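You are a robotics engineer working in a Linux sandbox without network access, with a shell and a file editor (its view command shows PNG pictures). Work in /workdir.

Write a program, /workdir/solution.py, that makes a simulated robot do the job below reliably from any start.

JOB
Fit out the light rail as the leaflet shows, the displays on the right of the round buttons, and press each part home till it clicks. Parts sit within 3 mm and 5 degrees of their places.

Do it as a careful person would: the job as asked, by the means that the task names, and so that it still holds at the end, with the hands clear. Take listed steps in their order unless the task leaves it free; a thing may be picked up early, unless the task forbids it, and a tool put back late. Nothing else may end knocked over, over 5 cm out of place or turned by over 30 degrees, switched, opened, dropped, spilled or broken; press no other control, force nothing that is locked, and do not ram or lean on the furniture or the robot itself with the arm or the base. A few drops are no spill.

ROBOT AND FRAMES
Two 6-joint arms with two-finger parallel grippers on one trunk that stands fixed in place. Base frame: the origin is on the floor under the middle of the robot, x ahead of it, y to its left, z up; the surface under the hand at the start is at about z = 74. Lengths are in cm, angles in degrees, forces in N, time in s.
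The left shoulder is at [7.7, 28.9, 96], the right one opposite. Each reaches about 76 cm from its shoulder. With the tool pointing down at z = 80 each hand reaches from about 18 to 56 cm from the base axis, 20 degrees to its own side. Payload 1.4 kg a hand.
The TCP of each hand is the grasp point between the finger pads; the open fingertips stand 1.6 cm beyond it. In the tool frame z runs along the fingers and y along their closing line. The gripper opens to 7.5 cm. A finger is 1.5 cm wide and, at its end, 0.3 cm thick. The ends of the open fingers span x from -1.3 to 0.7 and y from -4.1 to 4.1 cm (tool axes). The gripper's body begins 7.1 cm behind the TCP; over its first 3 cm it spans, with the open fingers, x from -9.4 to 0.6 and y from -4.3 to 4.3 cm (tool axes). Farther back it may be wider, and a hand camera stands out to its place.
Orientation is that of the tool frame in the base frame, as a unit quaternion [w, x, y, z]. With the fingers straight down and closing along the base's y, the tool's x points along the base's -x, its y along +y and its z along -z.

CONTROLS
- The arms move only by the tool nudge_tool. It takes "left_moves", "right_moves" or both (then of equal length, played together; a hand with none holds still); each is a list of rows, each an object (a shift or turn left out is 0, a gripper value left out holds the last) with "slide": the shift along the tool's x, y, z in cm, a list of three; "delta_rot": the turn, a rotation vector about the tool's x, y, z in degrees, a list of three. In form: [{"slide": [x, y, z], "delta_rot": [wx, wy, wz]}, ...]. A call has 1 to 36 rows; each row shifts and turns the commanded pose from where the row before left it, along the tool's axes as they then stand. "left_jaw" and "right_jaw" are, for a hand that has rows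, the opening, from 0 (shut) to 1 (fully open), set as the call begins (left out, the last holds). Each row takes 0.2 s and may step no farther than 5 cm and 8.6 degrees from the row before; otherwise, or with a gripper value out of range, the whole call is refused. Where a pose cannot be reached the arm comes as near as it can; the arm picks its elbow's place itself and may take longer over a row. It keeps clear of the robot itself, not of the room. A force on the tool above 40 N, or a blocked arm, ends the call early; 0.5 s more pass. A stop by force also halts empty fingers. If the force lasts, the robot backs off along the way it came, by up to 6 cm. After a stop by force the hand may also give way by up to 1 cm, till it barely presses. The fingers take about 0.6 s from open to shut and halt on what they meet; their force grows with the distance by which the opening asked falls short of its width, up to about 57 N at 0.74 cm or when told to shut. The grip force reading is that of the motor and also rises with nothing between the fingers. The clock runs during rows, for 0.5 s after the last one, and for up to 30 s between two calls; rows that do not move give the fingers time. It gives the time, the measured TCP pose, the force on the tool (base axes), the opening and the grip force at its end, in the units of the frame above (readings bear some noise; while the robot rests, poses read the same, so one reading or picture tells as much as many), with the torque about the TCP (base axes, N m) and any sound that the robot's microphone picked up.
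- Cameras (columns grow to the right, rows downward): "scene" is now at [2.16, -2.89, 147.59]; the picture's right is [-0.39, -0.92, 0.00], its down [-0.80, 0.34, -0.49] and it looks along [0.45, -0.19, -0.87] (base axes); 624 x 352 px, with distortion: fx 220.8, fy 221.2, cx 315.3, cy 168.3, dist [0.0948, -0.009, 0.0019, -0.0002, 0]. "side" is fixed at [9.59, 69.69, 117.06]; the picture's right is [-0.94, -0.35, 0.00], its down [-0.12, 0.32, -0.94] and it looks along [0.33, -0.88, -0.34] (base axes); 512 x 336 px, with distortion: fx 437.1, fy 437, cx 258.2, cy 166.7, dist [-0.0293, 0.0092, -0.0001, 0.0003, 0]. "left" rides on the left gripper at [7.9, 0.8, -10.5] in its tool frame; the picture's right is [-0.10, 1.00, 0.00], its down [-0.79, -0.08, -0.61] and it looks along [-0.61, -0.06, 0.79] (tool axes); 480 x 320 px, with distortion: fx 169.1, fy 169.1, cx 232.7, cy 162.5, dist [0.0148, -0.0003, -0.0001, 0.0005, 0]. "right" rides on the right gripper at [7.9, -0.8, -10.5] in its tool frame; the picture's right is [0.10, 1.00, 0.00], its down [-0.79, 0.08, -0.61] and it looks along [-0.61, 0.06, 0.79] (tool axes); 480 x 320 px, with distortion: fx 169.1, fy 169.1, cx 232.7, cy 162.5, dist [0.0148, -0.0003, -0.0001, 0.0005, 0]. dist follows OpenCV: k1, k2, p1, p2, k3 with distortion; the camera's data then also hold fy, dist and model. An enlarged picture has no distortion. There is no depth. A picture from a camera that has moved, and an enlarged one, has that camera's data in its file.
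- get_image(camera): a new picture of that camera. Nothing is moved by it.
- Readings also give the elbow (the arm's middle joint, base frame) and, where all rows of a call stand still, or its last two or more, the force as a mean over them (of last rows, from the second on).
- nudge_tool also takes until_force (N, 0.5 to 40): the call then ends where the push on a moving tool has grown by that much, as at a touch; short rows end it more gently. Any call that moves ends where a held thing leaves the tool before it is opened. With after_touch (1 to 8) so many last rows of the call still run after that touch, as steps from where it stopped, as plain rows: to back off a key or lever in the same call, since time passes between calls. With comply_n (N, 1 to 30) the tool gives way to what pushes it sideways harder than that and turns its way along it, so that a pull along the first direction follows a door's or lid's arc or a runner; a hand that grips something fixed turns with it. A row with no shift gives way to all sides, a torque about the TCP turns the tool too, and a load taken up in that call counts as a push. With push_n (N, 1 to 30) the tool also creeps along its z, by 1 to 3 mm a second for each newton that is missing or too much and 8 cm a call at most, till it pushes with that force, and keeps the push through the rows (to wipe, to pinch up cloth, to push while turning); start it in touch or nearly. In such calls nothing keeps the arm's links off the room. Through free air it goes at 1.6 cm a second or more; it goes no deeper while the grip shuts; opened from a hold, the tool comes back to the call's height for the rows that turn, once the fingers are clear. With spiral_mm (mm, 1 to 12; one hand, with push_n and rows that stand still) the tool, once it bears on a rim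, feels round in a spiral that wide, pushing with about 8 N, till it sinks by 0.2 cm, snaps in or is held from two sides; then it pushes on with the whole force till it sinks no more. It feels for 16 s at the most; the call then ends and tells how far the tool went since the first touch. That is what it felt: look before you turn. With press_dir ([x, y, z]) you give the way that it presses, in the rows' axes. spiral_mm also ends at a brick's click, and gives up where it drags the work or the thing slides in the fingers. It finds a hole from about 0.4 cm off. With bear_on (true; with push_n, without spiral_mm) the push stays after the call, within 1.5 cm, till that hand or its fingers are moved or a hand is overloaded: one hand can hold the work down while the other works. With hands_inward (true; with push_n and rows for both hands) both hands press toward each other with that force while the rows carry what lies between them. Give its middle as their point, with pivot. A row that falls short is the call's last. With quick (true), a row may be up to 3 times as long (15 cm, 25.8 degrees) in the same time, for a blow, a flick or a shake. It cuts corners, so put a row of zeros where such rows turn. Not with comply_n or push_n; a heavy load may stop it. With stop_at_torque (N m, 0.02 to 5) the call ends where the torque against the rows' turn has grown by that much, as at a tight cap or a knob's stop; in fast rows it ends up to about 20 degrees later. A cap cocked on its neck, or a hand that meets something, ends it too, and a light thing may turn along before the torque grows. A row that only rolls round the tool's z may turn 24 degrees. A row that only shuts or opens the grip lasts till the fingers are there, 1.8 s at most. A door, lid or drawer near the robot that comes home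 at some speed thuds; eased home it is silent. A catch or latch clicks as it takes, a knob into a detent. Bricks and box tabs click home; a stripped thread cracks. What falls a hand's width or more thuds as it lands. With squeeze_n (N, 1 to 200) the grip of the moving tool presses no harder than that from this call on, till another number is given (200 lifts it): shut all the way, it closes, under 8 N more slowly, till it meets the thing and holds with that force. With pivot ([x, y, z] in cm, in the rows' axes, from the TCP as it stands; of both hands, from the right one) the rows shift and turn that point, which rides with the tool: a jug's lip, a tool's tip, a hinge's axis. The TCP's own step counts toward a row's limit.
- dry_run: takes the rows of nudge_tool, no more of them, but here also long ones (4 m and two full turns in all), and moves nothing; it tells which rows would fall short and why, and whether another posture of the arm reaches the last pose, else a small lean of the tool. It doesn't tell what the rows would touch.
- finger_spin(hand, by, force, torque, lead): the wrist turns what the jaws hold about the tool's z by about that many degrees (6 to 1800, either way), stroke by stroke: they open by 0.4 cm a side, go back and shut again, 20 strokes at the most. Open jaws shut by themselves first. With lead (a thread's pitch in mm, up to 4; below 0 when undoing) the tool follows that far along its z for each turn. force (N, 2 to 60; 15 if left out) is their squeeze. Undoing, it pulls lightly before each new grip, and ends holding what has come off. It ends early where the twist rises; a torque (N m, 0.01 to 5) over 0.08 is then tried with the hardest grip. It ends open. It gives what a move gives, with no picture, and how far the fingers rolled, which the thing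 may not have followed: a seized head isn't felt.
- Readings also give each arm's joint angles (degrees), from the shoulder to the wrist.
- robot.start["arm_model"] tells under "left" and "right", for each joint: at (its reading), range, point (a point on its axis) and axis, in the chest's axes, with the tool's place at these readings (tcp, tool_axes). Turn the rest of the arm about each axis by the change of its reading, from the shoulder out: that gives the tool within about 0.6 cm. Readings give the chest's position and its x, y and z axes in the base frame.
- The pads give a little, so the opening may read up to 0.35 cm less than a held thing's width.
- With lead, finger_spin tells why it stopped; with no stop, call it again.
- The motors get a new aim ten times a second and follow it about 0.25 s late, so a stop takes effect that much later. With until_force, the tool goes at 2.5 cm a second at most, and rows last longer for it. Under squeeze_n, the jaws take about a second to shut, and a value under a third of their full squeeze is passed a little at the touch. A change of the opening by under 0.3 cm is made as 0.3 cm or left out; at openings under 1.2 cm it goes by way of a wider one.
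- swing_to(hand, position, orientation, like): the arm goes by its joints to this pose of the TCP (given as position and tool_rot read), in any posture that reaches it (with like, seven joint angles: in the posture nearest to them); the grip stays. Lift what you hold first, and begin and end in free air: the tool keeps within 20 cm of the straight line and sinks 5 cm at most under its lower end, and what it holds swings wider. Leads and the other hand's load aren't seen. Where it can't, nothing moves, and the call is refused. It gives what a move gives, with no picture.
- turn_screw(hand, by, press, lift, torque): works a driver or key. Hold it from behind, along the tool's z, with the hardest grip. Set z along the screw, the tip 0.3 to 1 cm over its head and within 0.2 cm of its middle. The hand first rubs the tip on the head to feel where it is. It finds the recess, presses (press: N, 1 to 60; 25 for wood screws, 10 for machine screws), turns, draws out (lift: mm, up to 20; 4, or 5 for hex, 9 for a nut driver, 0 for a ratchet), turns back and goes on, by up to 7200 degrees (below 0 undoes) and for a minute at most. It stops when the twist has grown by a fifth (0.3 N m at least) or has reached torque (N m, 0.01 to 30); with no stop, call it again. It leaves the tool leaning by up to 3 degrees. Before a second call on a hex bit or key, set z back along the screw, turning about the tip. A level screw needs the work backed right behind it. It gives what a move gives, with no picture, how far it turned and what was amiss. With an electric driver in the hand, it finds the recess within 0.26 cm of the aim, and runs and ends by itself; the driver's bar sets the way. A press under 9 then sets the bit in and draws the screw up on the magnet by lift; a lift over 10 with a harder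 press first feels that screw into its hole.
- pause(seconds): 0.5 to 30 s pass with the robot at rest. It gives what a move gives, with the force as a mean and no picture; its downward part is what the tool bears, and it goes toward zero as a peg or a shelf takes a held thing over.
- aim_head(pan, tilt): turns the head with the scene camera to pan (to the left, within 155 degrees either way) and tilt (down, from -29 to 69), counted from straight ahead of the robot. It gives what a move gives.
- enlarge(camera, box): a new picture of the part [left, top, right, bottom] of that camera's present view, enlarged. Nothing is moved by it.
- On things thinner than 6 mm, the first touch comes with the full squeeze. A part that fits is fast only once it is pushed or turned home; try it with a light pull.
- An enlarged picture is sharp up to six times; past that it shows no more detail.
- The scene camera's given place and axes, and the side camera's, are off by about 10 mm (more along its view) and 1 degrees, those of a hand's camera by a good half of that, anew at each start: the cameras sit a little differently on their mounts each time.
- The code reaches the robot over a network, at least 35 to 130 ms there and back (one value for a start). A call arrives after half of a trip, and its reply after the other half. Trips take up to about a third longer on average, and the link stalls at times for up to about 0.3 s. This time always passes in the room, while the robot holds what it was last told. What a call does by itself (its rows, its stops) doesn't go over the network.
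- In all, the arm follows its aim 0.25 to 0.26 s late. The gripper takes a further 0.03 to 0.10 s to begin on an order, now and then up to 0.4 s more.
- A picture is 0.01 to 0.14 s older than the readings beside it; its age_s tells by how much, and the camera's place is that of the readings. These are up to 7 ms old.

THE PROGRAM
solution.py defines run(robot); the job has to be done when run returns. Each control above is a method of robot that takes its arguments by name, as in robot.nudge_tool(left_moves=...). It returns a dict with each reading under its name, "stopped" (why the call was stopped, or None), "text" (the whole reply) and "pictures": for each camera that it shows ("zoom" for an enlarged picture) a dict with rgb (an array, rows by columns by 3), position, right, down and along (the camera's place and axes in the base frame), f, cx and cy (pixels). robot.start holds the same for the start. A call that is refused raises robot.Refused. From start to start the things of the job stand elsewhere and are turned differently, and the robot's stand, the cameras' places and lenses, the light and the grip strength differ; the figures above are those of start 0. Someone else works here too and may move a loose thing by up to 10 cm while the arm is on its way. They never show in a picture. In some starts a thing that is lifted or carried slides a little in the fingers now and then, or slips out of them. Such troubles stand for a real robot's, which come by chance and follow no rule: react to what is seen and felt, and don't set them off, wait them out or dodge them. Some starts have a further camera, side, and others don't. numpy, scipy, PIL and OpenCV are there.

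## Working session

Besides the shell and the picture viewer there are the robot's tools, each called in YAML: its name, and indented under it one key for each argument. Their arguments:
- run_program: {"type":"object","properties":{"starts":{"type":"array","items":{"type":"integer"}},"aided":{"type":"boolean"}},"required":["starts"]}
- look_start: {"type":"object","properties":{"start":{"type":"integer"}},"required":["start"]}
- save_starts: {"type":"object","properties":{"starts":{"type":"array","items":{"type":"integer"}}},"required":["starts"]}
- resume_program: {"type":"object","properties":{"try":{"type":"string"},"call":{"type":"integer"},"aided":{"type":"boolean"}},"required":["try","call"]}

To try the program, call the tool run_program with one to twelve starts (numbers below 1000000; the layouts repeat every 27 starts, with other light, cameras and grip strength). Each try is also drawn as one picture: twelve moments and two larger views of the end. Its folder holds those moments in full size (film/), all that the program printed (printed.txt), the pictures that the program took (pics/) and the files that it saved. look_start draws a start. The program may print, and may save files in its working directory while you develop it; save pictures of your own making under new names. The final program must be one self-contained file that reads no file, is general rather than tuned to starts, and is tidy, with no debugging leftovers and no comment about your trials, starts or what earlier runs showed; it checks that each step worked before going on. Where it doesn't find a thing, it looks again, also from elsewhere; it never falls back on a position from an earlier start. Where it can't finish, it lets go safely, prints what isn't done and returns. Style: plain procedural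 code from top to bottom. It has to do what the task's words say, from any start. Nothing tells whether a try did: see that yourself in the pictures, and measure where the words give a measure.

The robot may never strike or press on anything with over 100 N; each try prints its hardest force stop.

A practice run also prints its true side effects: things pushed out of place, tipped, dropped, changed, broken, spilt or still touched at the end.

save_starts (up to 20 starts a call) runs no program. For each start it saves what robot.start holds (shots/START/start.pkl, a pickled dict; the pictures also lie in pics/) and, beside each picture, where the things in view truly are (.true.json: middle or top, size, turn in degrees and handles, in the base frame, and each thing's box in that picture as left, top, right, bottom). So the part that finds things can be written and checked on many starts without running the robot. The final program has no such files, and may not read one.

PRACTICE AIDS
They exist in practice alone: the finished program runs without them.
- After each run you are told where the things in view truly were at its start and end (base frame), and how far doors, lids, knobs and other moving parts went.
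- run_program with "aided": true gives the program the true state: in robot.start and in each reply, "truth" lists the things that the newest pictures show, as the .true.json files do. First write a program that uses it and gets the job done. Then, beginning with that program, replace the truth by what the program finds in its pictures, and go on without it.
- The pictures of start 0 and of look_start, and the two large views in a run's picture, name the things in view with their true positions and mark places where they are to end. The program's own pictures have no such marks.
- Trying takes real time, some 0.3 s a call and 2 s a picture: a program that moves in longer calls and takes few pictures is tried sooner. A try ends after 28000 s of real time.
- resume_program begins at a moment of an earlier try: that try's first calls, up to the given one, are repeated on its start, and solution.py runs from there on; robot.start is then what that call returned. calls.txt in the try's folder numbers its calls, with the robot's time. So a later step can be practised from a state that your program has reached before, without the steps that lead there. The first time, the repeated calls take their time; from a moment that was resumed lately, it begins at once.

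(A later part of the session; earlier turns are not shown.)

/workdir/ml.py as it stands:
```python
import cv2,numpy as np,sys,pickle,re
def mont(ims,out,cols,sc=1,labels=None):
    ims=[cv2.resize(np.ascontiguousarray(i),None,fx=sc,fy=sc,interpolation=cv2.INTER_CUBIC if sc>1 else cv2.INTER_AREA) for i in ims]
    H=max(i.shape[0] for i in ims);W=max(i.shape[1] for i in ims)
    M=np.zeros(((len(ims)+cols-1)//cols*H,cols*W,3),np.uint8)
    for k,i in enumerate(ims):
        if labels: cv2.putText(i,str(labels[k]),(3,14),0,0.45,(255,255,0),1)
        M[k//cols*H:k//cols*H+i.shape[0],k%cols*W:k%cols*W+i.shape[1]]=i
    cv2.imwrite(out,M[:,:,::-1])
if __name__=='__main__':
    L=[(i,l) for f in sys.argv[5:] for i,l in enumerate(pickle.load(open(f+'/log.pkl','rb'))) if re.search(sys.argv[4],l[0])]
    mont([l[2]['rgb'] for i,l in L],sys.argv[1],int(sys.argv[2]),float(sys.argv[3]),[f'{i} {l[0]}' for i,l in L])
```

```bash
cd /workdir && cat src/p8_move.py src/pa_cal.py src/pb_plan.py; cat mk.sh dev/hdr.py dev/wrap.py dev/drop.py
```

```text
# ---------------------------------------------------------------- moving the arms
# The dict cell holds all that is known: the last reading, each arm's calibration and the things' poses.

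ROW_CM, ROW_DEGREES, MOST_ROWS = 3.5, 7.5, 36
STILL = np.eye(4)


def note(cell, reply):
    """Keep the readings of a reply, and what it tells of parts that click in or pop out."""
    heard = str(reply.get("heard"))
    cell["clicked"] |= "snap" in heard or "click" in heard
    cell["upset"] |= "pop" in heard
    for hand in SIDES:
        read = frame(reply[hand + "_position"])
        read[:3, :3] = Rotation.from_quat(np.roll(reply[hand + "_tool_rot"], -1)).as_matrix()
        cell[hand].update(read=read, jaws=reply[hand + "_gripper_width"])
        for seat in cell["seats"]:
            seat["shaken"] |= "pop" in heard and norm((seat["pose"] - read)[:2, 3]) < 8
    cell["reading"] = reply


def as_true(cell, hand, read):
    return bent_pose(cell[hand]["errors"], *posture(hand, read))


def as_read(cell, hand, true):
    read = true
    for _ in range(4):
        read = read @ inv(as_true(cell, hand, read)) @ true
    return read


def tool_pose(cell, hand):
    return as_true(cell, hand, cell[hand]["read"])


def nearest_hand(point):
    return "left" if point[1] > 0 else "right"


def reach_margin(cell, hand, tools):
    """Degrees that the joints have to spare at these true tool poses."""
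    errors = cell[hand]["errors"]
    return solve_joints(hand, inv(stand_error(errors)) @ tools, errors[6:12])[1]


def open_seats(cell):
    return [seat for seat in cell["seats"] if not seat["filled"]]


def fixed_things(cell, but=None):
    return [(RAIL, cell["rail"])] + [(seat["shape"], seat["pose"]) for seat in cell["seats"] if seat["filled"] and seat is not but]


def loose_things(cell, but=None):
    return cell["obstacles"] + [(part["shape"], part["pose"]) for part in cell["loose"] if part is not but]


def nudge(cell, hand, steps, **options):
    """Run steps, given as motions in the tool frame. Returns whether they ran without a stop."""
    rows = [{"slide": six[:3].tolist(), "delta_rot": six[3:].tolist()} for six in map(twist, steps)]
    for first in range(0, len(rows), MOST_ROWS):
        reply = cell["robot"].nudge_tool(**{hand + "_moves": rows[first:first + MOST_ROWS]}, **options)
        note(cell, reply)
        if reply["stopped"]:
            return False
    return True


def straight(motion, stride):
    """Steps of at most stride that make up a motion along a straight line."""
    six = twist(motion)
    count = int(max(norm(six[:3]) / stride, norm(six[3:]) / ROW_DEGREES)) + 1
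    return [inv(untwist(six * k / count)) @ untwist(six * (k + 1) / count) for k in range(count)]


def move(cell, hand, goal, stride=1.5, tolerance=1.0):
    """Go straight to a true pose, making up for what the arm falls short. Returns whether it got there."""
    read = as_read(cell, hand, goal)
    for _ in range(3):
        if not nudge(cell, hand, straight(inv(cell[hand]["read"]) @ read, stride) + [STILL]):
            return False
        miss = norm((cell[hand]["read"] - read)[:3, 3])
        if miss < tolerance:
            break
    return miss < max(tolerance, 0.6)


def set_jaws(cell, hand, width):
    nudge(cell, hand, [STILL] * 2, **{hand + "_jaw": float(np.clip(width / OPENING, 0, 1))})


def travel(cell, hand, goal, load=None):
    """Go by the joints to a true pose, in an arc just high enough to clear everything."""
    first, last = (solve_joints(hand, pose)[0] for pose in (cell[hand]["read"], as_read(cell, hand, goal)))
    spheres = hand_spheres(cell[hand]["jaws"])
    spheres = spheres if load is None else np.vstack([spheres, part_spheres(*load)])
    phase = np.linspace(0, np.pi, 12 + int(np.abs(last - first).max() / 3))
    level = first + np.outer((1 - np.cos(phase)) / 2, last.clip(JOINT_LOW, JOINT_HIGH) - first)
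    errors = [inv(pose) @ as_true(cell, hand, pose) for pose in (link_frames(hand, joints)[-1] for joints in level)]
    for lift in range(0, 42, 3):
        path = [link_frames(hand, joints)[-1] for joints in level - np.outer(np.sin(phase), [0, lift, 0, 0, 0, 0])]
        gaps = clearance(np.matmul(path, errors), spheres, fixed_things(cell) + loose_things(cell))
        wanted = np.minimum(np.interp(phase, [0, np.pi], gaps[[0, -1]]) - 0.2 + 2 * np.sin(phase), 2)
        if np.all(gaps >= wanted):
            break
    corners = [cell[hand]["read"]]
    for pose, following in zip(path[1:], path[2:]):
        if len(straight(inv(corners[-1]) @ following, ROW_CM)) > 1:
            corners.append(pose)
    legs = [inv(start) @ end for start, end in zip(corners, corners[1:] + path[-1:])]
    ran = nudge(cell, hand, [step for leg in legs for step in straight(leg, ROW_CM)] + [STILL])
    return ran and norm((tool_pose(cell, hand) - goal)[:3, 3]) < 2


def parking_pose(hand):
    return frame((12, 52 * SIDES[hand], 100), (0, 0, 75 * SIDES[hand])) @ DOWN


def park(cell, hand):
    """Take a hand out of the other's way and out of the scene camera's view."""
    goal = parking_pose(hand)
    if norm((cell[hand]["read"] - goal)[:3, 3]) < 3:
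        return
    if cell["rail"] is not None:
        travel(cell, hand, as_true(cell, hand, goal))
    else:
        orientation = np.roll(Rotation.from_matrix(goal[:3, :3]).as_quat(), 1)
        note(cell, cell["robot"].swing_to(hand=hand, position=goal[:3, 3].tolist(), orientation=orientation.tolist()))


def make_way(cell, hand):
    for other in SIDES:
        if other != hand:
            park(cell, other)


# ---------------------------------------------------------------- looking with the hands

# Distance along the rail from the hand's own end, roll, outward lean, sideways lean and stand-off.
CALIBRATION_VIEWS = [(12, 0, 10, 0, 16), (5, 50, 0, 0, 12), (15, 85, 15, 20, 11), (30, 0, 35, 0, 13),
                     (22, -50, 20, 0, 9), (8, -85, 5, -20, 9), (10, -10, -10, 10, 7), (20, 20, 25, -15, 14)]
FINGERTIP_BOX = [113, 40, 353, 200]


def take_picture(cell, hand, box=None):
    if box is None:
        picture = cell["robot"].get_image(camera=hand)["pictures"][hand]
    else:
        picture = cell["robot"].enlarge(camera=hand, box=box)["pictures"]["zoom"]
    cell[hand]["read"] = camera_pose(picture) @ inv(cell[hand]["mount as read"])
    return picture


def hand_view(cell, hand, picture):
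    tool = tool_pose(cell, hand)
    view = make_view(picture, tool @ cell[hand]["mount"], cell[hand]["gains"])
    hide_hand(view, tool, cell[hand]["jaws"])
    return view


def look(cell, hand, centre=None, zoom=2):
    """The hand camera's whole view, or an enlarged one around a point."""
    if centre is None:
        return hand_view(cell, hand, take_picture(cell, hand))
    whole = hand_view(cell, hand, cell["robot"].start["pictures"][hand])
    size = np.array(whole["hidden"].shape[::-1])
    start = np.clip(project(whole, centre)[0] - size / zoom / 2, 0, size - size / zoom)
    return hand_view(cell, hand, take_picture(cell, hand, np.r_[start, start + size / zoom].astype(int).tolist()))


def learn(cell, hand, view, fit, pivot):
    """Refit the arm's errors to all its sightings of the rail, this one included."""
    arm = cell[hand]
    doubt = inv(fit["information"] + 1e-3 * np.eye(6)) + np.diag(np.square([0.08] * 3 + [3, 0.3, 0.3]))
    arm["sightings"].append((posture(hand, cell[hand]["read"]), inv(pivot) @ inv(fit["motion"]) @ view["pose"],
                             pivot, np.linalg.cholesky(inv(doubt)).T))
    refit_errors(arm)


def refit_errors(arm):
    def misses(scaled):
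        errors = ERROR_MEANS + ERROR_SPREADS * scaled
        return np.concatenate([scaled] + [weight @ twist(camera @ inv(bent_pose(errors, *stance) @ arm["mount"]) @ pivot)
                                          for stance, camera, pivot, weight in arm["sightings"]])

    best = least_squares(misses, (arm["errors"] - ERROR_MEANS) / ERROR_SPREADS, method="lm", xtol=1e-2, ftol=1e-2)
    arm["errors"] = ERROR_MEANS + ERROR_SPREADS * best.x


def calibrate(cell, hand, farther):
    """Look at the rail from several sides to learn where the hand, its camera and its fingertips truly are."""
    arm, close_ups = cell[hand], []
    make_way(cell, hand)
    for along, roll, outward, sideways, distance in CALIBRATION_VIEWS:
        pivot = cell["rail"] @ frame((along if hand == "left" else RAIL_SPAN - along, 0, 0))
        facing = frame(pivot[:3, 3], (0, 0, heading(pivot[:3, 3] - arm_base(hand))))
        tools = (facing @ frame(degrees=(sideways, -lean, 0)) @ frame((0, 0, distance + farther), (0, 0, roll)) @ DOWN
                 for lean in range(outward, 41, 5))
        tool = next((tool for tool in tools if reach_margin(cell, hand, tool) > 5), None)
        if tool is None or len(arm["sightings"]) == 7:
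            continue
        travel(cell, hand, tool)
        picture = take_picture(cell, hand)
        if not close_ups:
            arm["gains"] = balanced_gains(picture, tool_pose(cell, hand) @ arm["mount"])
        views = [hand_view(cell, hand, picture), hand_view(cell, hand, take_picture(cell, hand, FINGERTIP_BOX))]
        close_ups.append(views[1])
        rough = search_rail(views[0], cell["rail"], tool @ frame((0, 0, -15)), np.array([1.2] * 3 + [2.5] * 3), 10000)
        fit = fit_edges(views, [(RAIL, cell["rail"])], pivot, np.array([5] * 3 + [10] * 3), (0.6, 0.3, 0.15, 0.12), start=rough)
        trace("cal", hand, fit["share"], twist(inv(pivot) @ fit["motion"] @ pivot))
        if fit["share"] > 0.72:
            learn(cell, hand, views[0], fit, pivot)
    if len(arm["sightings"]) < 3:
        return False
    tips = find_fingertips(close_ups)
    if len(tips) == 2:
        arm["mount"] = fit_mount(close_ups[0], arm["mount"], tips)
        refit_errors(arm)
    return len(tips) == 2


def new_cell(robot):
    cell = {"robot": robot, "scene error": np.eye(4), "rail": None, "obstacles": [], "loose": [], "seats": [],
            "tumbled": set(), "clicked": False, "upset": False}
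    for hand in SIDES:
        cell[hand] = {"gains": np.ones(3, np.float32), "errors": ERROR_MEANS, "sightings": []}
    note(cell, robot.start)
    for hand in SIDES:
        cell[hand]["mount"] = cell[hand]["mount as read"] = inv(cell[hand]["read"]) @ camera_pose(robot.start["pictures"][hand])
    return cell


# ---------------------------------------------------------------- planning

PAD = np.array([-0.1, 0, 0.6])
TIP_CORNERS = [(-1.3, 0, 1.6), (0.7, 0, 1.6)]
JAW_GAP = 1.7
STAGING_COST = 2.5


def grip_width(shape, grasp):
    return np.abs(grasp[..., :3, 1]).round() @ np.ptp(np.vstack([shape["body"], shape["plug"]]), axis=0)


def list_grasps(shape):
    """Tool poses in the part's frame, each with the fingers as deep as the table and the rail allow."""
    centre, half = (shape["low"] + shape["high"]) / 2, (shape["high"] - shape["low"]) / 2
    closings = [frame(centre, (0, 0, yaw)) for yaw in range(0, 360, 180 if shape["round"] else 90)]
    closings += [frame(centre + [0, 0, shape["plug"][:, 2].min() / 2], (roll, 0, 0)) for roll in (-90, 90)]
    grasps = []
    for closing, tilt in product(closings, range(-180, 180, 5)):
        grasp = closing @ frame(degrees=(0, tilt, 0)) @ DOWN @ frame(-PAD)
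        way = grasp[:3, 2]
        tips = (moved(grasp, TIP_CORNERS) - centre) * np.sign(way)
        excess = np.maximum(tips.max(axis=0) - half + 0.25, 0) * (np.abs(way) > 0.45)
        grasps.append(frame(-np.sign(way) * excess) @ grasp)
    return np.array(grasps)


def hover_pose(tool):
    return raised(tool @ frame((0, 0, -3)), 2.5)


def stance_costs(cell, part, poses, grasps, seated):
    """How awkward it is to hold the part at each pose (rows) with each hand and grasp (columns)."""
    tools, widths = poses[:, None] @ grasps, grip_width(part["shape"], grasps)
    tilt = np.degrees(np.arccos(np.clip(-tools[..., 2, 2], -1, 1)))
    usable = (tilt < 63) & (np.abs(tools[..., 2, 1]) < 0.1)
    costs = np.full((len(SIDES),) + tilt.shape, np.inf)
    for cost, hand in zip(costs, SIDES):
        spare = np.minimum(reach_margin(cell, hand, tools[usable]), reach_margin(cell, hand, hover_pose(tools[usable])))
        cost[usable] = np.where(spare > 4, 3 * ramp(spare, 18, 4) ** 2, np.inf)
    for width in np.unique(widths[np.isfinite(costs).any(axis=(0, 1))]):
        some = np.isfinite(costs).any(axis=0) & (widths == width)
        spheres = hand_spheres(width if seated else min(width + JAW_GAP, OPENING))
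        known, unsure = (fixed_things(cell), []) if seated else ([], fixed_things(cell))
        floor = TABLE if seated else lowest(part["shape"], poses[0])
        gap = np.minimum(*(clearance(stance, spheres, unsure + loose_things(cell, part), -np.inf)
                           for stance in (tools[some], hover_pose(tools[some]))))
        free = (clearance(tools[some], spheres, known, floor) > 0.12) & (gap > 0)
        costs[:, some] += np.where(free, 3 * ramp(gap, 1.2, 0) ** 2, np.inf)
    insecure = (widths + JAW_GAP > OPENING) | (np.abs(grasps[:, 2, 1]) > 0.5)
    camera_low = tools[..., 2, 0] < 0
    return np.hstack(costs + insecure + (tilt / (np.where(camera_low, 20, 28) if seated else 50)) ** 2)


def staging_poses(cell, part):
    """Poses at a few free spots between the arms where the part may be set down to be taken anew."""
    spots = np.array([frame((x, y, TABLE)) for x in range(30, 62, 2) for y in range(-24, 25, 2)])
    room = clearance(raised(spots, 1), np.zeros((1, 4)), fixed_things(cell) + loose_things(cell, part), -np.inf)
    room *= np.mean([in_sight(cell["mat"], project(cell["mat"], spots[:, :3, 3] + point)[0], 0)
                     for point in lathe([(1.5, 0), (3, 0), (4.5, 0)])[::2]], axis=0) > 0.9
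    distance = np.max([norm((spots[:, :3, 3] - arm_base(hand))[:, :2], axis=1) for hand in SIDES], axis=0)
    chosen = []
    for index in np.argsort(distance - 4 * np.minimum(room, 8)):
        if room[index] > 5 and len(chosen) < 4 and all(norm(spots[index] - spot) > 9 for spot in chosen):
            chosen.append(spots[index])
    rests = resting_poses(part["shape"])
    rests = rests[:1] if rests[0][2, :3] @ part["pose"][2, :3] > 0.9 else rests
    return np.array([spot @ frame(degrees=(0, 0, yaw)) @ rest
                     for spot, yaw, rest in product(chosen, range(0, 360, 20), rests)]).reshape(-1, 4, 4)


def plan_transfer(cell, part, seat):
    """The first leg of the easiest way of a part to its seat, by way of staging spots where need be."""
    grasps = list_grasps(part["shape"])
    sources, targets = twins(part["shape"], part["pose"]), twins(part["shape"], seat)
    taking, fitting = stance_costs(cell, part, sources, grasps, False), stance_costs(cell, part, targets, grasps, True)
    leaving = fitting
    if (taking.min(axis=0) + fitting.min(axis=0)).min() > STAGING_COST:
        spots = staging_poses(cell, part)
        staging, targets = stance_costs(cell, part, spots, grasps, False), np.concatenate([targets, spots])
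        for _ in range(4):
            onward = (staging + leaving.min(axis=0)).min(axis=1, keepdims=True)
            leaving = np.vstack([fitting, staging + STAGING_COST + onward])
    totals = taking.min(axis=0) + leaving.min(axis=0)
    best = np.argmin(totals)
    target = np.argmin(leaving[:, best])
    return {"cost": totals[best], "part": part, "hand": list(SIDES)[best // len(grasps)], "grasp": grasps[best % len(grasps)],
            "source": sources[np.argmin(taking[:, best])], "target": targets[target], "final": target < len(fitting)}


def list_seats(cell, modules):
    """The place of every part on the finished rail, the narrow ones before their wide neighbours."""
    row = [(COVER, x) for x, _ in POCKETS[2::2]] + [(TERMINATOR, RAIL_SPAN), (TERMINATOR, 0)]
    row += [(module, x) for module, (x, _) in zip(modules, POCKETS[1::2])] + [(CONTROLLER, POCKETS[0][0])]
    places = [(shape, cell["rail"] @ frame((x, 0, 0))) for shape, x in row]
    places.append((BEACON, places[-1][1] @ SOCKET))
    return [{"shape": shape, "pose": pose, "filled": False, "clicked": False, "shaken": False} for shape, pose in places]


#!/bin/bash
# usage: mk.sh [extra main]  -> development build
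cd /workdir; (cat dev/hdr.py; echo; echo; cat src/p*.py $1 dev/wrap.py) > solution.py; python -m py_compile solution.py
from itertools import accumulate, product

import cv2
import numpy as np
from numpy.linalg import inv, norm
from scipy.optimize import least_squares
from scipy.spatial.transform import Rotation


import pickle as _pk, sys as _sys, time as _time, traceback as _tb, zlib as _zl
np.set_printoptions(precision=2, suppress=True, linewidth=200)
_LOG = []
_OUT = []


def trace(*a):
    _OUT.append(f"[{len(_LOG)}] " + " ".join(f"{x:.2f}" if isinstance(x, (float, np.floating)) else str(x) for x in a))


def extra(cell):
    return " / ".join(l.split(":", 1)[1][:90] for l in cell["reading"]["text"].splitlines() if "first touch" in l or l.startswith("t:"))


def tilts(p):
    return [round(np.degrees(np.arcsin(np.clip((p[k] @ p["grasp"])[2, 0], -1, 1)))) for k in ("source", "target")]


class _Rec:
    def __init__(s, r):
        s._r = r; s.start = r.start; s.Refused = r.Refused

    def __getattr__(s, n):
        def f(**k):
            try:
                x = getattr(s._r, n)(**k)
            except s._r.Refused as e:
                _LOG.append((n, k, str(e))); trace("REFUSED", n, e); raise
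            _LOG.append((n, k, x))
            if x.get("stopped"): trace("STOP", x["stopped"][8:130].replace("; the commanded pose is now the measured one", ""))
            if "out of reach" in x["text"]: trace("REACH", x["text"].split("can:")[1].split("\n")[0][:110])
            for key in x:
                if "sound" in key or "heard" in key: trace("SOUND", x[key])
            return x
        return f


_run = run


def run(robot):
    t0 = _time.process_time()
    try:
        _run(_Rec(robot))
    except Exception:
        _OUT.append(_tb.format_exc()); print(_tb.format_exc()[-600:])
    trace("cpu", _time.process_time() - t0)
    open("out.txt", "w").write("\n".join(_OUT) + "\n")
    _pk.dump((robot.start, _LOG), open("log.pkl", "wb"))
    _pk.dump(_SNAP, open("snap.pkl", "wb"))


_SNAP = []
_look = look


def look(cell, hand, *a, **k):
    v = _look(cell, hand, *a, **k); f = _sys._getframe(1); lo = {}
    g = f
    while g is not None and g.f_code.co_name != "run":
        lo = {**g.f_locals, **lo}; g = g.f_back
    part = lo.get("part") or (lo.get("plan") or {}).get("part")
    if part:
        _SNAP.append(dict(i=len(_LOG), hand=hand, pose=v["pose"], tool=tool_pose(cell, hand), jaw=cell[hand]["jaws"], gains=cell[hand]["gains"],
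                      rail=cell["rail"], leaflet=cell["obstacles"][1][1], fitted=[(s["name"], p) for s, p in fixed_things(cell)[1:]],
                      loose=[(q["shape"]["name"], q["pose"]) for q in cell["loose"] if q is not part], by=f.f_code.co_name, by2=f.f_back.f_code.co_name,
                      name=part["shape"]["name"], part=part["pose"], **{n: lo.get("plan", {}).get(n) for n in ("held", "target", "seen", "source", "grasp")}))
    return v


_line_up = line_up; _rng = np.random.default_rng(); _n = [0]


def line_up(cell, plan):
    if _n[0] < 6 and _rng.random() < 0.38:
        goal = frame((_rng.normal() * 1.3, _rng.normal() * 5, 0)) @ hover_pose(plan["target"] @ frame(degrees=(0, 0, _rng.uniform(-20, 20))) @ inv(plan["held"]))
        if reach_margin(cell, plan["hand"], goal) > 2:
            _n[0] += 1
            travel(cell, plan["hand"], goal, (plan["part"]["shape"], plan["held"]))
            set_jaws(cell, plan["hand"], OPENING)
            trace("DROP", plan["part"]["shape"]["name"])
            return False
    return _line_up(cell, plan)
```

```bash
cd /workdir && cat dg.py | head -60; python dg.py '012_*' | cut -c1-1500
```

```text
# compact digest
import sys,glob,re,pickle,numpy as np
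for d in sorted(sum([glob.glob('runs/'+a) for a in sys.argv[1:]],[])):
    o=[]; prev=None
    for l in open(d+'/out.txt'):
        w=l.split()
        if len(w)<2 or w[0][0]!='[': 
            if 'Error' in l: o.append(l.strip())
            continue
        i=w[0][1:-1]; k=None
        if w[1] in('DONE','DROP','GONE','THERE'): k=w[1].lower()+':'+(w[2][:3] if w[2] not in('blank','end','zone') else w[3][:3])
        elif w[1] in('LOST','UNSEEN','sweep','REACH','REFUSED'): k=w[1].lower()
        elif w[1]=='drag': k='drag'+('0' if 'None' in l else '')
        elif w[1]=='STRAY': k='stray'+('0' if 'None' in l else '')+':'+(w[2][:3] if w[2] not in('blank','end','zone') else w[3][:3])
        elif w[1]=='STOP' and ('limit' in l or 'blocked' in l): k='FORCE'
        elif w[1]=='STOP' and 'left the tool' in l: k='slip'
        elif w[1]=='SOUND' and 'snap'!=w[2]: k=w[2].upper()
        if k and k!=prev: o.append(f"{k}@{i}")
        if k: prev=k
    print(d[5:],' '.join(o),'\n')
012_start1 done:cov@111 reach@226 unseen@239 reach@269 done:cov@297 done:ter@356 done:blu@431 done:red@460 drop:yel@475 lost@475 stray:yel@485 drag@494 unseen@514 stray:yel@522 drag@530 done:yel@629 drop:gre@643 lost@643 reach@645 drag@664 POP@684 done:con@775 drop:bea@809 lost@809 done:bea@856 drop:gre@935 lost@935 done:gre@972 

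012_start14 done:cov@95 drop:cov@111 lost@111 stray:cov@121 drop:cov@136 lost@136 stray:cov@146 drag@149 sweep@184 stray:cov@197 drag@200 stray:cov@221 drag@221 stray:cov@235 drag@238 reach@273 drag@280 reach@295 drag@297 stray:cov@311 sweep@311 stray:cov@324 drag@327 reach@333 drag@340 reach@352 stray:cov@362 drag@362 stray:cov@376 drag@381 reach@386 done:ter@437 drop:ter@474 lost@474 stray:ter@485 stray:cov@485 unseen@492 stray:ter@500 stray:cov@500 unseen@507 stray:ter@515 stray:cov@515 sweep@515 stray:cov@530 done:ter@580 done:blu@614 drop:con@629 lost@629 stray:cov@639 done:con@695 drop:bea@731 lost@731 reach@733 THUD@734 stray0:bea@742 stray:cov@742 stray0:bea@749 stray:cov@749 drag@752 reach@767 drag@774 stray0:bea@795 stray:cov@795 drag@798 drop:cov@819 lost@819 stray0:bea@829 stray:cov@829 unseen@836 stray0:bea@844 stray:cov@844 unseen@851 stray0:bea@859 stray:cov@859 sweep@859 stray0:bea@872 stray:cov@872 unseen@879 stray0:bea@887 stray:cov@887 drag@887 stray0:bea@902 stray:cov@902 drag@905 drag0@976 stray0:bea@989 stray:cov@989 stray0:cov@989 unseen@996 stray0:bea@1004 stray:cov@1004 stray0:cov@1004 unseen@1011 stray0:bea@1019 stray:cov@1019 stray0:cov@1019 stray0:bea@1138 stray:cov@1138 stray0:cov@1138 unseen@1145 stray0:bea@1153 stray:cov@1153 stray0:cov@1153 unseen@1160 stray0:bea@1168 stray:cov@1168 stray0:cov@1168 sweep@1168 stray0:bea@1181 stray0:cov@1181 drag@1184 reach@1223 done:cov@1233 drag0@1282 stray0:bea@1295 stray0:cov@1295 done:red@1340 stray0:bea@14

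012_start15 drop:cov@78 lost@78 there:cov@88 stray:cov@97 drop:cov@111 lost@111 there:cov@121 stray:cov@130 unseen@137 there:cov@145 stray:cov@154 unseen@161 there:cov@169 stray:cov@178 FORCE@200 done:cov@285 drag@288 stray:cov@335 done:cov@379 drop:ter@415 lost@415 stray:cov@425 drop:ter@460 lost@460 stray:cov@470 done:ter@526 drag@529 sweep@572 stray:cov@585 drag@588 stray:cov@626 drag@629 stray:cov@650 done:yel@682 slip@694 lost@694 stray:cov@704 done:gre@731 drop:con@746 lost@746 THUD,@749 stray0:bea@756 stray:cov@756 drop:con@814 lost@814 stray0:bea@824 stray:cov@824 done:con@879 stray0:bea@887 stray:cov@887 unseen@894 stray0:bea@902 stray:cov@902 unseen@909 stray0:bea@917 stray:cov@917 sweep@917 stray0:bea@931 drag@934 stray0:bea@1073 sweep@1073 stray0:bea@1086 drag@1089 stray0:bea@1110 drag@1113 stray0:bea@1133 drag@1136 stray0:bea@1156 unseen@1166 stray0:bea@1174 drag@1184 stray0:bea@1274 drag@1277 stray0:bea@1308 drag@1311 sweep@1347 stray0:bea@1361 stray0:ter@1361 unseen@1371 stray0:bea@1379 drag@1389 stray0:bea@1450 stray0:ter@1450 sweep@1450 stray0:bea@1463 drag@1466 stray0:bea@1488 drag@1491 sweep@1509 stray0:bea@1522 stray0:ter@1522 drag@1561 stray0:bea@1613 drag@1613 stray0:bea@1627 drag@1630 stray0:bea@1663 stray0:ter@1663 done:blu@1693 done:red@1749 unseen@1759 stray0:bea@1767 stray0:ter@1767 stray0:bea@1774 stray0:ter@1774 drag@1777 sweep@1812 stray0:bea@1827 stray0:ter@1827 drag@1830 stray0:bea@1850 stray0:ter@1850 drag@1853 stray0:bea@1949 sweep@1949 stray

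012_start18 stray0:cov@10 done:cov@89 done:ter@190 drop:ter@242 lost@242 drag@256 reach@298 drag@302 reach@307 drag@311 reach@316 unseen@325 stray0:ter@333 done:blu@381 done:red@429 done:con@472 done:bea@510 stray0:ter@519 done:cov@551 done:yel@689 drop:gre@705 lost@705 stray0:ter@715 drop:gre@769 lost@769 stray0:ter@779 done:gre@831 stray0:ter@839 

012_start19 done:cov@88 drop:ter@181 lost@181 reach@183 done:ter@220 done:blu@312 done:red@362 drop:con@395 lost@395 reach@398 done:con@481 drop:bea@516 lost@516 drag@529 unseen@544 done:bea@612 done:cov@653 done:yel@703 done:gre@735 

012_start4 drop:cov@68 lost@68 stray:cov@78 FORCE@98 drop:cov@118 lost@118 drag@131 drop:cov@151 lost@151 drag@164 done:cov@232 drag@312 unseen@334 stray:cov@342 unseen@350 stray:cov@358 unseen@366 stray:cov@374 sweep@374 stray:cov@387 unseen@395 stray:cov@403 drag@403 stray:cov@418 unseen@426 stray:cov@434 done:ter@484 done:blu@579 done:red@630 done:con@693 done:bea@732 stray:cov@741 unseen@749 stray:cov@757 unseen@765 stray:cov@773 sweep@773 stray:cov@786 unseen@794 stray:cov@802 drag0@802 stray:cov@809 unseen@817 stray:cov@825 unseen@840 stray:cov@848 unseen@856 stray:cov@864 sweep@864 stray:cov@877 unseen@885 stray:cov@893 drag0@893 stray:cov@900 unseen@908 stray:cov@916 unseen@931 stray:cov@939 unseen@947 stray:cov@955 sweep@955 stray:cov@968 unseen@976 stray:cov@984 drag0@984 stray:cov@991 unseen@999 stray:cov@1007 done:yel@1036 done:gre@1085 stray0:cov@1093 unseen@1126 stray0:cov@1134 
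```

```bash
cd /workdir && cat sv.py fk.py tt.py og.sh ld.py; ls; df -h . | tail -1
```

```text
# sv.py run idx : rebuild the cell and the scene views whose get_image is at/after call idx
exec(open("ld.py").read())
def cell_at(d,idx):
    r=Replay('runs/'+d); L=r.L; cell=new_cell(r); r.i=[e[0] for e in L].index('get_image')
    wide,sharp=scene_views(cell); find_rail(cell,wide,sharp); cell['seats']=list_seats(cell,find_leaflet(cell,wide)); cell['first look']=sharp['rgb']
    if idx:
        r.i=next(i for i in range(idx-1,len(L)) if L[i][0]=='get_image' and L[i][1]['camera']=='scene'); cell['T']=things(L[r.i][2]); wide,sharp=scene_views(cell)
        S=[s for s in pickle.load(open('runs/'+d+'/snap.pkl','rb')) if s['i']<=r.i]; F=S[-1]['fitted'] if S else []
        for q in cell['seats']: q['filled']=any(norm((p-q['pose'])[:3,3])<1 for n,p in F)
    return cell,wide,sharp
if __name__=='__main__':
    cell,wide,sharp=cell_at(sys.argv[1],int(sys.argv[2])); cell['tumbled']={s['name'] for s in ALL}
    survey(cell,sharp); print([(p['shape']['name'],p['pose'][:3,3].round().tolist(),'match' in p and np.round([p['match']['quality'],p['match']['share']],2).tolist()) for p in cell['loose']]); print(np.round([presence(cell,sharp,q) for q in cell['seats']],2))
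    cv2.imwrite('v/a.png',draw(dict(sharp,hidden=cell['mat']['hidden']),[(p['shape'],p['pose']) for p in cell['loose']],1.1)[...,::-1])
__name__='x'; exec(open("sv.py").read())
class Fake:
    def __init__(s,r): s.start=r.start; s.x=dict(r.start)
    def nudge_tool(s,**k):
        h='left' if 'left_moves' in k else 'right'; T=rpose(s.x,h)
        for r in k[h+'_moves']:
            assert norm(r['slide'])<=5 and norm(r['delta_rot'])<=8.6; T=T@frame(r['slide'],r['delta_rot'])
        s.x=dict(s.x,stopped=None,**{h+'_position':T[:3,3],h+'_tool_rot':np.roll(Rotation.from_matrix(T[:3,:3]).as_quat(),1)})
        if h+'_jaw' in k: s.x[h+'_gripper_width']=7.5*k[h+'_jaw']
        return s.x
cell,wide,sharp=cell_at('010_start11',517); cell['tumbled']={'green module'}
cell['seats'][3]['filled']=False
survey(cell,sharp); print([(p['shape']['name'],p['pose'][:2,3].round()) for p in cell['loose']]); print(np.round([presence(cell,sharp,q) for q in cell['seats']],2))
for sh in MODULES+[BEACON,TERMINATOR,CONTROLLER,COVER]:
    p=find_stray(cell,sh,fixed_things(cell)+loose_things(cell)); q=find_stray(cell,sh,fixed_things(cell)+cell['obstacles']); print(sh['name'],p if p is None else p[:2,3],q if q is None else q[:2,3])
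cell['robot']=Fake(cell['robot'])
for h in SIDES: cell[h]['errors']=ERROR_MEANS*0
for x,y in ((49,-22),(50,15),(47,-5)):
    part={'shape':COVER,'pose':frame((x,y,74.8)),'seen by':[]}; t=time.time(); sweep(cell,part); print(time.time()-t); t=time.time(); drag(cell,part); print(time.time()-t)
drag(cell,cell['loose'][0]); print(len(staging_poses(cell,cell['loose'][1])))
# tt.py run a b : truth of the part nearest to the moving hand, call by call
from ld import *
L=pickle.load(open('runs/'+sys.argv[1]+'/log.pkl','rb'))[1]
for i in range(int(sys.argv[2]),int(sys.argv[3])+1):
    n,k,x=L[i-1]
    if n!='nudge_tool' or isinstance(x,str) or not things(x): continue
    h='left' if 'left_moves' in k else 'right'; T=rpose(x,h); t=min(things(x),key=lambda t:norm(t['centre']-T[:3,3]))
    print(i,h[0],len(k[h+'_moves']),{a:b for a,b in k.items() if a in('push_n','spiral_mm')} or '',t['name'][:6],t['centre'],t['yaw'],t['tilt'],'in tool',moved(inv(T),t['centre']).round(1),'pitch',round(np.degrees(np.arctan2(T[2,0],-T[2,2]))),x[h+'_gripper_width'],x[h+'_wrist_force'],x.get('heard',''))
#!/bin/bash
# og.sh run a b [width]
awk -v a=$2 -v b=$3 '{n=substr($1,2)+0; if(n>=a&&n<=b)print}' runs/$1/out.txt | sed 's/  */ /g' | cut -c1-${4:-190}
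import pickle,glob,sys,time,json
for f in ['dev/hdr.py']+sorted(glob.glob('src/p*.py')): exec(compile(open(f).read(),f,'exec'))
from ml import mont
np.set_printoptions(precision=3,suppress=True,linewidth=170)
def rpose(r,h):
    T=frame(r[h+'_position']); T[:3,:3]=Rotation.from_quat(np.roll(r[h+'_tool_rot'],-1)).as_matrix(); return T
def draw(v,things,gain=1.3,blockers=(),reach=.15):
    im=np.clip(v['rgb']*gain,0,255).astype(np.uint8).copy()
    cs,_=cv2.findContours(v['hidden'],cv2.RETR_LIST,cv2.CHAIN_APPROX_SIMPLE); cv2.drawContours(im,cs,-1,(255,128,0),1)
    m=match_edges(v,things,blockers,reach)
    if len(m):
        e=edge_misses(v,m,np.eye(4)); u=project(v,m[:,:3])[0]
        for p,ee,s,n in zip(u,e,m[:,7],m[:,9]): cv2.circle(im,tuple(np.round(p).astype(int)),1,(255,0,255) if s<.3 else (0,255,255) if abs(ee)<2.5*n else (255,0,0),-1)
    return im
def trace(*a): print(*[f"{x:.2f}" if isinstance(x,(float,np.floating)) else x for x in a])
class Replay:
    class Refused(Exception): pass
    def __init__(s,d):
        s.start,s.L=pickle.load(open(d+'/log.pkl','rb')); s.i=0
    def __getattr__(s,n):
        def f(**k):
            e=s.L[s.i]; assert e[0]==n,(s.i,e[0],n); s.i+=1; return e[2]
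        return f
def things(x):
    t=x.get('truth'); return t['things'] if isinstance(t,dict) else t
def u8(v,g=1.2): return np.clip(v['rgb']*g,0,255).astype(np.uint8).copy()
ALL=MODULES+[BEACON,TERMINATOR,TERMINATOR,CONTROLLER,COVER,COVER,COVER]
def tname(sh): return 'light module' if 'module' in sh['name'] else sh['name']
def compare(cell,T):
    out=[];P=[]
    for p in cell['loose']:
        sh=p['shape'];c=moved(p['pose'],(sh['low']+sh['high']-[0,0,PLUG])/2)
        t=min([t for t in T if t['name']==tname(sh)],key=lambda t:norm(c-t['centre']))
        dy=wrapped(heading(p['pose'][:3,2 if sh['round'] else 0])-t['yaw']); dy=wrapped(2*dy)/2 if sh is COVER else dy
        P.append((sh,c-t['centre'],dy,np.degrees(np.arccos(p['pose'][2,2].clip(-1,1)))-t['tilt'],p.get('match')))
    m=np.median([p[1] for p in P],0)
    for sh,e,dy,dt,ma in P:
        if norm(e-m)>1.5 or abs(dy)>10 or abs(dt)>10: out.append(f"{sh['name']} {(e-m).round(1)} yaw {dy:.0f} tilt {dt:.0f} q {ma['quality']:.2f} s {ma['share']:.2f}")
    return len(P),m.round(1),out
BY={s['name']:s for s in ALL}
def snaps(d):
    L=pickle.load(open(d+'/log.pkl','rb'))[1]; S=pickle.load(open(d+'/snap.pkl','rb'))
    # rigid motion true base -> my world, from the first snapshot's loose parts
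    T=things(next(e[2] for e in L if e[0]=='get_image')); A=[];B=[]
    for n,p in S[0]['loose']:
        sh=BY[n]; c=centre_of(sh,p); t=min([t for t in T if t['name']==tname(sh)],key=lambda t:norm(c-t['centre']))
        if not sh['round'] and norm(c-t['centre'])<4: A.append(t['centre'][:2]); B.append(c[:2])
    A=np.array(A)@[1,1j];B=np.array(B)@[1,1j]; a=np.angle(((B-B.mean())*np.conj(A-A.mean())).sum()); t=B.mean()-A.mean()*np.exp(1j*a)
    W=frame((t.real,t.imag,0),(0,0,np.degrees(a)))
    for s in S:
        x=L[s['i']-1][2]; s['picture']=list(x['pictures'].values())[0]; s['truth']=things(x) or []; s['W']=W; s['wide']='dist' in s['picture']
        s['shape']=BY[s['name']]; s['fixed']=[(RAIL,s['rail'])]+[(BY[n],p) for n,p in s['fitted']]
        s['others']=s['fixed']+[(DECK,np.eye(4)),(LEAFLET,s['leaflet'])]+[(BY[n],p) for n,p in s['loose']]; s['d']=d.split('/')[-1]
    return S,L
def centre_of(sh,p): return moved(p,(sh['low']+sh['high']-[0,0,PLUG])/2)
def sview(s):
    v=make_view(s['picture'],s['pose'],s['gains']); hide_hand(v,s['tool'],s['jaw']); return v
def true_of(s,c):
    T=[t for t in s['truth'] if t['name']==tname(s['shape'])]
    return min(T,key=lambda t:norm(moved(s['W'],t['centre'])-c)) if T else None
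def dirs(a): return sorted(sum([glob.glob('runs/'+x) for x in a],[]))
def crop(im,v,c,h=110):
    u=np.round(project(v,c)[0]).astype(int); im=cv2.copyMakeBorder(im,h,h,h,h,0); u=np.clip(u,0,[479,319]); return im[u[1]:u[1]+2*h,u[0]:u[0]+2*h].copy()
def true_rail(L):
    T=next(things(e[2]) for e in L[::-1] if isinstance(e[2],dict) and things(e[2]) and any(t['name']=='zone controller' for t in things(e[2])))
    c=[t for t in T if t['name']=='zone controller'][0]['centre']; return frame((round(c[0]),round(c[1]+4.65-.42)+.42,76.4),(0,0,-90))
def true_view(s,R):
    """view in the TRUE base frame, from the rail"""
    v=sview(s); hp=s['tool']@frame((0,0,1))
    f=fit_edges([v],s['fixed'],hp,np.array([1,1,1,2,2,2.]),(.6,.3,.15,.1,.1),[({'low':np.array([-3,-3,-2.]),'high':np.array([3,3,2.])},hp)])
    M=R@inv(s['rail'])@inv(f['motion']); return dict(v,pose=M@v['pose']),M,f
def true_pose(t,sh):
    return frame(t['centre'],(0,0,t['yaw']))@frame(-(sh['low']+sh['high']-[0,0,PLUG])/2)
__pycache__
a_.py
c1.py
ch.py
dev
dg.py
fk.py
g1.py
g2.py
h1.py
h2.py
h3.py
h4.py
h5.py
h6.py
h7.py
jj.py
k.py
ld.py
lf.py
mk.sh
ml.py
mo.py
mont.py
o1.txt
o2.txt
og.sh
ov.py
pics
pv.py
rp.py
runs
sc.py
shots
sl.py
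snap0.py
solution.py
src
src_010
st.py
start0
sv.py
t1.py
t2.py
t3.py
t4.py
t5.py
t6.py
t7.py
t8.py
t9.py
tr.py
tt.py
v
x1.py
x2.py
ze.py
ze2.py
ze3.py
/dev/vda        252G  7.3G   74G   9% /
```

```bash
cd /workdir && ./og.sh 012_start4 70 135 170; echo; ./og.sh 012_start4 300 390 170
```

```text
[78] STRAY blank cover [ 43.09 -27.22]
[78] SURVEY [('blank cover', [46.0, -5.0, 75.0, 0.0, 0.0, 170.0]), ('blank cover', [65.0, -52.0, 75.0, -0.0, -0.0, 1.0]), ('blank cover', [43.0, -27.0, 75.0, 0.0, 0.0, 0.
[81] seen [-0.36 0.06 -0.12 0.02 -0.09 0.42] 0.77 0.63
[81] blank cover right 0.23 True [-5, -5] [46.14 -5.37] [ 41.42 -11.83]
[83] check [0.02 0.35 0.03 0. 0. 0.27] 0.85
[86] at [ 0.04 0.09 -0.13 0.09 -0.08 -0.11] [-3.5, -2.0, 0.6]
[87] shut 3.92
[90] held [-0.06 0.01 -0.1 -0.1 -0.11 0.14] 0.71 39
[93] held [ 0. 0. -0.01 0. -0.02 -0. ] 0.76 41
[93] rail [ 0.12 -0.2 0.07 -0.01 -0.67 0.23] 0.97 308
[93] off [-0.46 0.33 6.5 0.2 1.01 -0.58]
[96] held [ 0. 0. -0.01 0. -0.02 -0.01] 0.90 47
[96] rail [ 0.08 -0.12 -0.04 -0.01 -0.6 0.27] 0.98 346
[96] off [ 0.01 -0.09 3.04 -0.42 0.2 -0.12]
[98] STOP in row 3 (right hand): the force on the tool passed its limit at 44 N (the readings are from after the stop); the commande
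[100] held [ 0.01 0. -0. -0.01 -0.02 0.02] 0.71 39
[102] down [-0.16 -0.01 1.7 0.19 0.56 -0.1 ] [1.3, 2.4, 3.9]
[107] seen [-0.23 -0.33 0.09 0.02 -0.08 9.34] 0.79 0.73
[107] blank cover right 0.09 True [-5, -5] [45.86 -5.65] [ 41.42 -11.83]
[109] check [-0.03 0.28 -0.14 -0.02 0.01 1.17] 0.89
[112] at [-0.04 0.01 0.03 0.04 0.01 -0.31] [-1.8, -1.2, 0.0]
[113] shut 3.94
[116] held [ 0.11 0.01 -0.19 0.07 -0.34 -0.13] 0.75 41
[118] DROP blank cover
[118] LOST
[128] SURVEY [('blank cover', [36.0, -13.0, 75.0, 48.0, 32.0, -105.0]), ('blank cover', [65.0, -52.0, 75.0, -0.0, -0.0, 1.0]), ('blank cover', [32.0, -10.0, 75.0, 0.0, 0.
[131] seen [ 0.04 -0.6 0.46 179.94 1.75 -0.19] 0.79 0.83
[131] blank cover left inf True [0, 0] [ 32.46 -10.14] [ 41.42 -11.83]
[131] drag [-0.94 -0.34 0. ] (array([2.87, 1.35, 2.2 ]), (array([ 28.94, 35.81, 109.14, 35.04, 0. , -83.54]), np.float64(25.42765530150467)))

[302] held [-0. -0. -0. -0. 0.05 0. ] 0.97 56
[302] rail [-0.06 -0.11 0.03 -0.09 -0.65 0.06] 0.96 251
[302] off [-0.15 0.09 1.14 0.15 0.16 0.1 ]
[305] held [ 0. 0. -0. 0. 0.04 -0. ] 0.91 53
[305] rail [-0.03 -0.07 0.03 -0.09 -0.65 0.09] 0.96 238
[305] off [-0.03 -0.13 1.21 -0.07 0.09 0.1 ]
[306] SOUND snap
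[306] pushed [-0.02 -0.11 0.02 0.05 0.49 0.28] [0.1, 2.6, 15.1] 551.9
[309] DONE blank cover
[312] seen [ -0.22 -0.15 -0.2 0.18 0.3 -15.72] 0.59 0.89
[312] blank cover left inf True [0, 0] [ 25.12 -14.85] [ 41.26 -31.63]
[312] drag [-0.77 -0.64 0. ] (array([2.26, 2.29, 2.21]), (array([ 30.13, 22.08, 132.41, 25.52, 0. , -81.55]), np.float64(13.79711775975801)))
[321] seen [-0.15 0.87 0.13 -0.1 0.31 -0.43] 0.88 0.78
[321] blank cover left inf True [0, 0] [ 21.28 -17.85] [ 41.26 -31.63]
[321] drag [-0.77 -0.64 0. ] (array([2.42, 1.76, 2.21]), (array([ 45.16, 19.01, 137.76, 23.23, 0. , 38.54]), np.float64(11.120510757137367)))
[334] UNSEEN blank cover
[342] STRAY blank cover [ 41.28 -36.85]
[342] SURVEY [('blank cover', [41.0, -37.0, 75.0, 0.0, 0.0, 0.0])]
[350] UNSEEN blank cover
[358] STRAY blank cover [ 41.29 -36.82]
[358] SURVEY [('blank cover', [41.0, -37.0, 75.0, 0.0, 0.0, 0.0])]
[366] UNSEEN blank cover
[374] STRAY blank cover [ 41.29 -36.86]
[374] SURVEY [('blank cover', [41.0, -37.0, 75.0, 0.0, 0.0, 0.0])]
[374] sweep 40.19 -0.94 [-9.56 0.08 -0. ] [39.89 4.03 2.1 ]
[387] STRAY blank cover [ 41.29 -36.85]
[387] SURVEY [('blank cover', [41.0, -37.0, 75.0, 0.0, 0.0, 0.0])]
```

```bash
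cd /workdir && export OMP_NUM_THREADS=1; python sv.py 012_start4 335; cp v/a.png v/b.png; python sv.py 012_start18 0
```

```text
leaflet 0.77 1.00
STRAY blank cover [ 41.284 -36.849]
[('blue module', [54.0, -47.0, 75.0], [0.77, 0.94]), ('red module', [57.0, -0.0, 75.0], [0.7, 0.78]), ('yellow module', [47.0, -20.0, 75.0], [0.74, 0.95]), ('green module', [50.0, 11.0, 75.0], [0.8, 0.98]), ('beacon', [57.0, 24.0, 76.0], [0.81, 0.97]), ('end terminator', [35.0, 1.0, 75.0], [0.63, 0.93]), ('end terminator', [24.0, 1.0, 75.0], [0.61, 0.82]), ('zone controller', [57.0, -37.0, 75.0], [0.47, 0.77]), ('blank cover', [41.0, -37.0, 75.0], False)]
[ 0.87  0.89  0.04 -1.   -1.   -0.71 -0.68 -0.48 -0.73  0.02 -0.99]
leaflet 0.73 1.00
[('blue module', [59.0, -62.0, 75.0], [0.76, 0.91]), ('red module', [56.0, 14.0, 75.0], [0.6, 0.75]), ('yellow module', [48.0, -60.0, 75.0], [0.76, 0.91]), ('green module', [43.0, -26.0, 75.0], [0.8, 0.96]), ('beacon', [41.0, 6.0, 76.0], [0.75, 0.93]), ('end terminator', [59.0, -10.0, 75.0], [0.59, 0.67]), ('end terminator', [54.0, -2.0, 75.0], [0.48, 0.73]), ('zone controller', [53.0, -26.0, 75.0], [0.63, 0.85]), ('blank cover', [43.0, -11.0, 75.0], [0.84, 0.63]), ('blank cover', [52.0, -51.0, 75.0], [0.54, 0.83]), ('blank cover', [62.0, -40.0, 75.0], [0.51, 0.82])]
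[-0.16 -0.14  0.25 -1.   -1.   -0.72 -0.73 -0.39 -0.72 -0.02 -1.  ]
```

```bash
cd /workdir && export OMP_NUM_THREADS=1; ./og.sh 012_start4 135 200 170; python tt.py 012_start4 129 140;  python tt.py 012_start4 310 330; ./og.sh 012_start18 0 12 170; cat pv.py
```

```text
[140] seen [ 0.7 -0.01 0.73 -3.68 0. 3.27] 0.91 0.83
[140] blank cover right 2.00 True [-29, 20] [ 35.43 -13.79] [ 41.42 -11.83]
[142] check [-0. 0.11 0.12 0.02 -0.01 -0.12] 0.78
[145] at [-0.05 -0.04 -0.02 -0.03 -0.17 0.25] [-0.4, -0.8, 0.6]
[146] shut 3.89
[149] held [ 0.06 0.01 -0.19 -0.06 0.08 0.03] 0.93 32
[151] DROP blank cover
[151] LOST
[161] SURVEY [('blank cover', [46.0, -9.0, 75.0, 71.0, 68.0, -71.0]), ('blank cover', [65.0, -52.0, 75.0, -0.0, -0.0, 1.0]), ('blank cover', [28.0, -12.0, 75.0, -0.0, 0.0
[164] seen [ -0.11 -0.44 0.4 179.89 0. -0.17] 0.81 0.81
[164] blank cover left inf True [0, 0] [ 28.24 -12.03] [ 41.42 -11.83]
[164] drag [-0.77 -0.64 0. ] (array([2.33, 2.35, 2.21]), (array([ 31.73, 29.08, 121.32, 29.6 , 0. , -82.67]), np.float64(19.339871860111543)))
[174] seen [-0.28 -0.58 -0.08 0. 0.04 0.22] 0.68 0.90
[174] blank cover right 4.12 False [-45, -45] [ 64.38 -52.65] [30. 10.]
[176] check [-0.06 0.04 -0.18 -0.01 -0.03 0.05] 0.91
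[179] at [ 0.03 0.06 -0.05 0.12 -0.08 -0.06] [-3.5, 1.0, 0.4]
[180] shut 3.92
[183] held [-0.27 -0.01 0.15 0.07 -0.02 -0.11] 0.88 46
[185] held [-0.02 0. 0.05 0.01 0.14 -0.01] 0.91 43
[187] down [ 0.55 -0.16 0.52 -0.11 -0.75 -0.25] [-1.1, -1.3, 4.7]
[192] seen [ 0.83 0.25 0.1 0.19 -0.01 1.57] 0.83 0.86
[192] blank cover right 0.00 True [0, 0] [30.2 10.85] [ 41.42 -11.83]
[194] check [ 0.21 0. 0.1 0.03 0.04 -0.12] 0.82
[197] at [ 0.01 0.05 0.08 0.29 -0.09 0.16] [0.6, 1.4, -0.6]
[198] shut 2.92
129 r 2  light  [56.1, -46.0, 75.3] 169.0 0 in tool [-5.8 43.8 25. ] pitch 0 7.51 [-0.2, -0.9, -0.1] 
130 r 33  blank  [33.8, -9.3, 75.1] -80.0 180 in tool [ 0.8 -1.  11.3] pitch 0 7.51 [-1.5, -1.7, 0.3] 
132 r 2  blank  [33.8, -9.3, 75.1] -80.0 180 in tool [ 0.7 -0.9 11.2] pitch 0 0.0 [0.0, 0.1, -0.1] 
133 r 31  blank  [33.8, -9.3, 75.1] -80.0 180 in tool [ 0.5 -3.   7. ] pitch 1 0.0 [0.2, -0.5, 0.8] 
134 r 5  blank  [33.8, -9.3, 75.1] -80.0 180 in tool [ 0.5 -3.   1.9] pitch 1 0.0 [0.9, 0.5, 1.4] 
135 r 8 {'push_n': 2} blank  [33.8, -9.3, 75.1] -80.0 180 in tool [ 0.5 -3.   1.4] pitch 1 0.0 [0.0, -0.5, 0.3] 
137 r 7  blank  [29.7, -11.1, 75.1] -66.0 180 in tool [ 0.1 -2.1  4.3] pitch 1 0.0 [-0.3, -0.5, -0.5] 
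138 r 2  blank  [29.7, -11.1, 75.1] -66.0 180 in tool [ 0.1 -2.1  4.3] pitch 1 7.48 [0.0, 1.3, -0.6] 
139 r 22  blank  [36.8, -13.1, 75.3] 71.0 49 in tool [ 1.5 -0.4 11.1] pitch 1 7.48 [-1.0, -1.9, 0.0] 
310 r 2  blank  [43.0, -20.6, 76.7] -90.0 0 in tool [-0.9 -0.   6.8] pitch 14 7.51 [1.2, 0.7, -0.4] 
311 r 30  blank  [26.5, -14.0, 75.1] -51.0 180 in tool [ 0.3  0.4 10.1] pitch 1 7.51 [1.8, 0.1, -0.7] 
313 r 2  blank  [26.5, -14.0, 75.1] -51.0 180 in tool [ 0.3  0.2 10.1] pitch 1 0.0 [-0.4, 0.1, -0.5] 
314 r 3  blank  [26.5, -14.0, 75.1] -51.0 180 in tool [-0.6 -2.9  7.1] pitch 1 0.0 [-1.4, -1.5, 0.4] 
315 r 5  blank  [26.5, -14.0, 75.1] -51.0 180 in tool [-0.4 -3.1  2. ] pitch 1 0.0 [-0.6, -0.3, 0.5] 
316 r 8 {'push_n': 2} blank  [26.5, -14.0, 75.1] -51.0 180 in tool [-0.4 -3.1  1.5] pitch 1 0.0 [-0.2, 0.2, 0.7] 
318 r 7  blank  [22.9, -17.0, 75.1] -51.0 180 in tool [-0.2 -2.2  4.7] pitch 1 0.0 [-0.6, -0.5, -0.7] 
319 r 2  blank  [22.9, -17.0, 75.1] -51.0 180 in tool [-0.2 -2.2  4.7] pitch 1 7.51 [0.8, 0.6, 0.7] 
320 r 23  blank  [22.9, -17.0, 75.1] -51.0 180 in tool [ 1.1  0.3 10.6] pitch 15 7.51 [-1.1, -1.9, 0.5] 
322 r 2  blank  [22.9, -17.0, 75.1] -51.0 180 in tool [ 1.1  0.3 10.6] pitch 16 0.0 [1.5, 0.6, -0.7] 
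323 r 12  blank  [22.9, -17.0, 75.1] -51.0 180 in tool [1.8 1.8 7.1] pitch 1 0.0 [-0.8, 0.0, 0.9] 
324 r 5  blank  [22.9, -17.0, 75.1] -51.0 180 in tool [1.8 1.8 1.9] pitch 1 0.0 [0.5, -0.4, 0.8] 
325 r 8 {'push_n': 2} blank  [22.9, -17.0, 75.1] -51.0 180 in tool [1.7 1.9 1.5] pitch 1 0.0 [0.4, -0.5, 0.1] 
326 r 14 {'push_n': 2} blank  [18.3, -19.8, 75.1] -62.0 180 in tool [0.9 2.5 0.9] pitch 1 0.0 [1.4, 1.4, -0.8] 
[10] leaflet 0.73 1.00
[10] STRAY blank cover None
# usage: pv.py rundir cols scale idx...   (idx = 1-based call numbers or ranges a-b; only pictures are shown)
import pickle,sys,cv2,numpy as np
from ml import mont
ims=[];L=None
cols,sc=int(sys.argv[1]),float(sys.argv[2])
for a in sys.argv[3:]:
    if '_' in a: L=pickle.load(open('runs/'+a+'/log.pkl','rb'))[1]; continue
    lo,hi=(map(int,a.split('-')) if '-' in a else (int(a),int(a)))
    for i in range(lo,hi+1):
        n,k,x=L[i-1]
        if n in('get_image','enlarge'):
            im=list(x['pictures'].values())[0]['rgb'].copy(); im=cv2.resize(im,(480,320)); cv2.putText(im,str(i),(5,25),0,.9,(255,255,0),2); ims.append(im)
mont(ims,'v/a.png',cols,sc)
```

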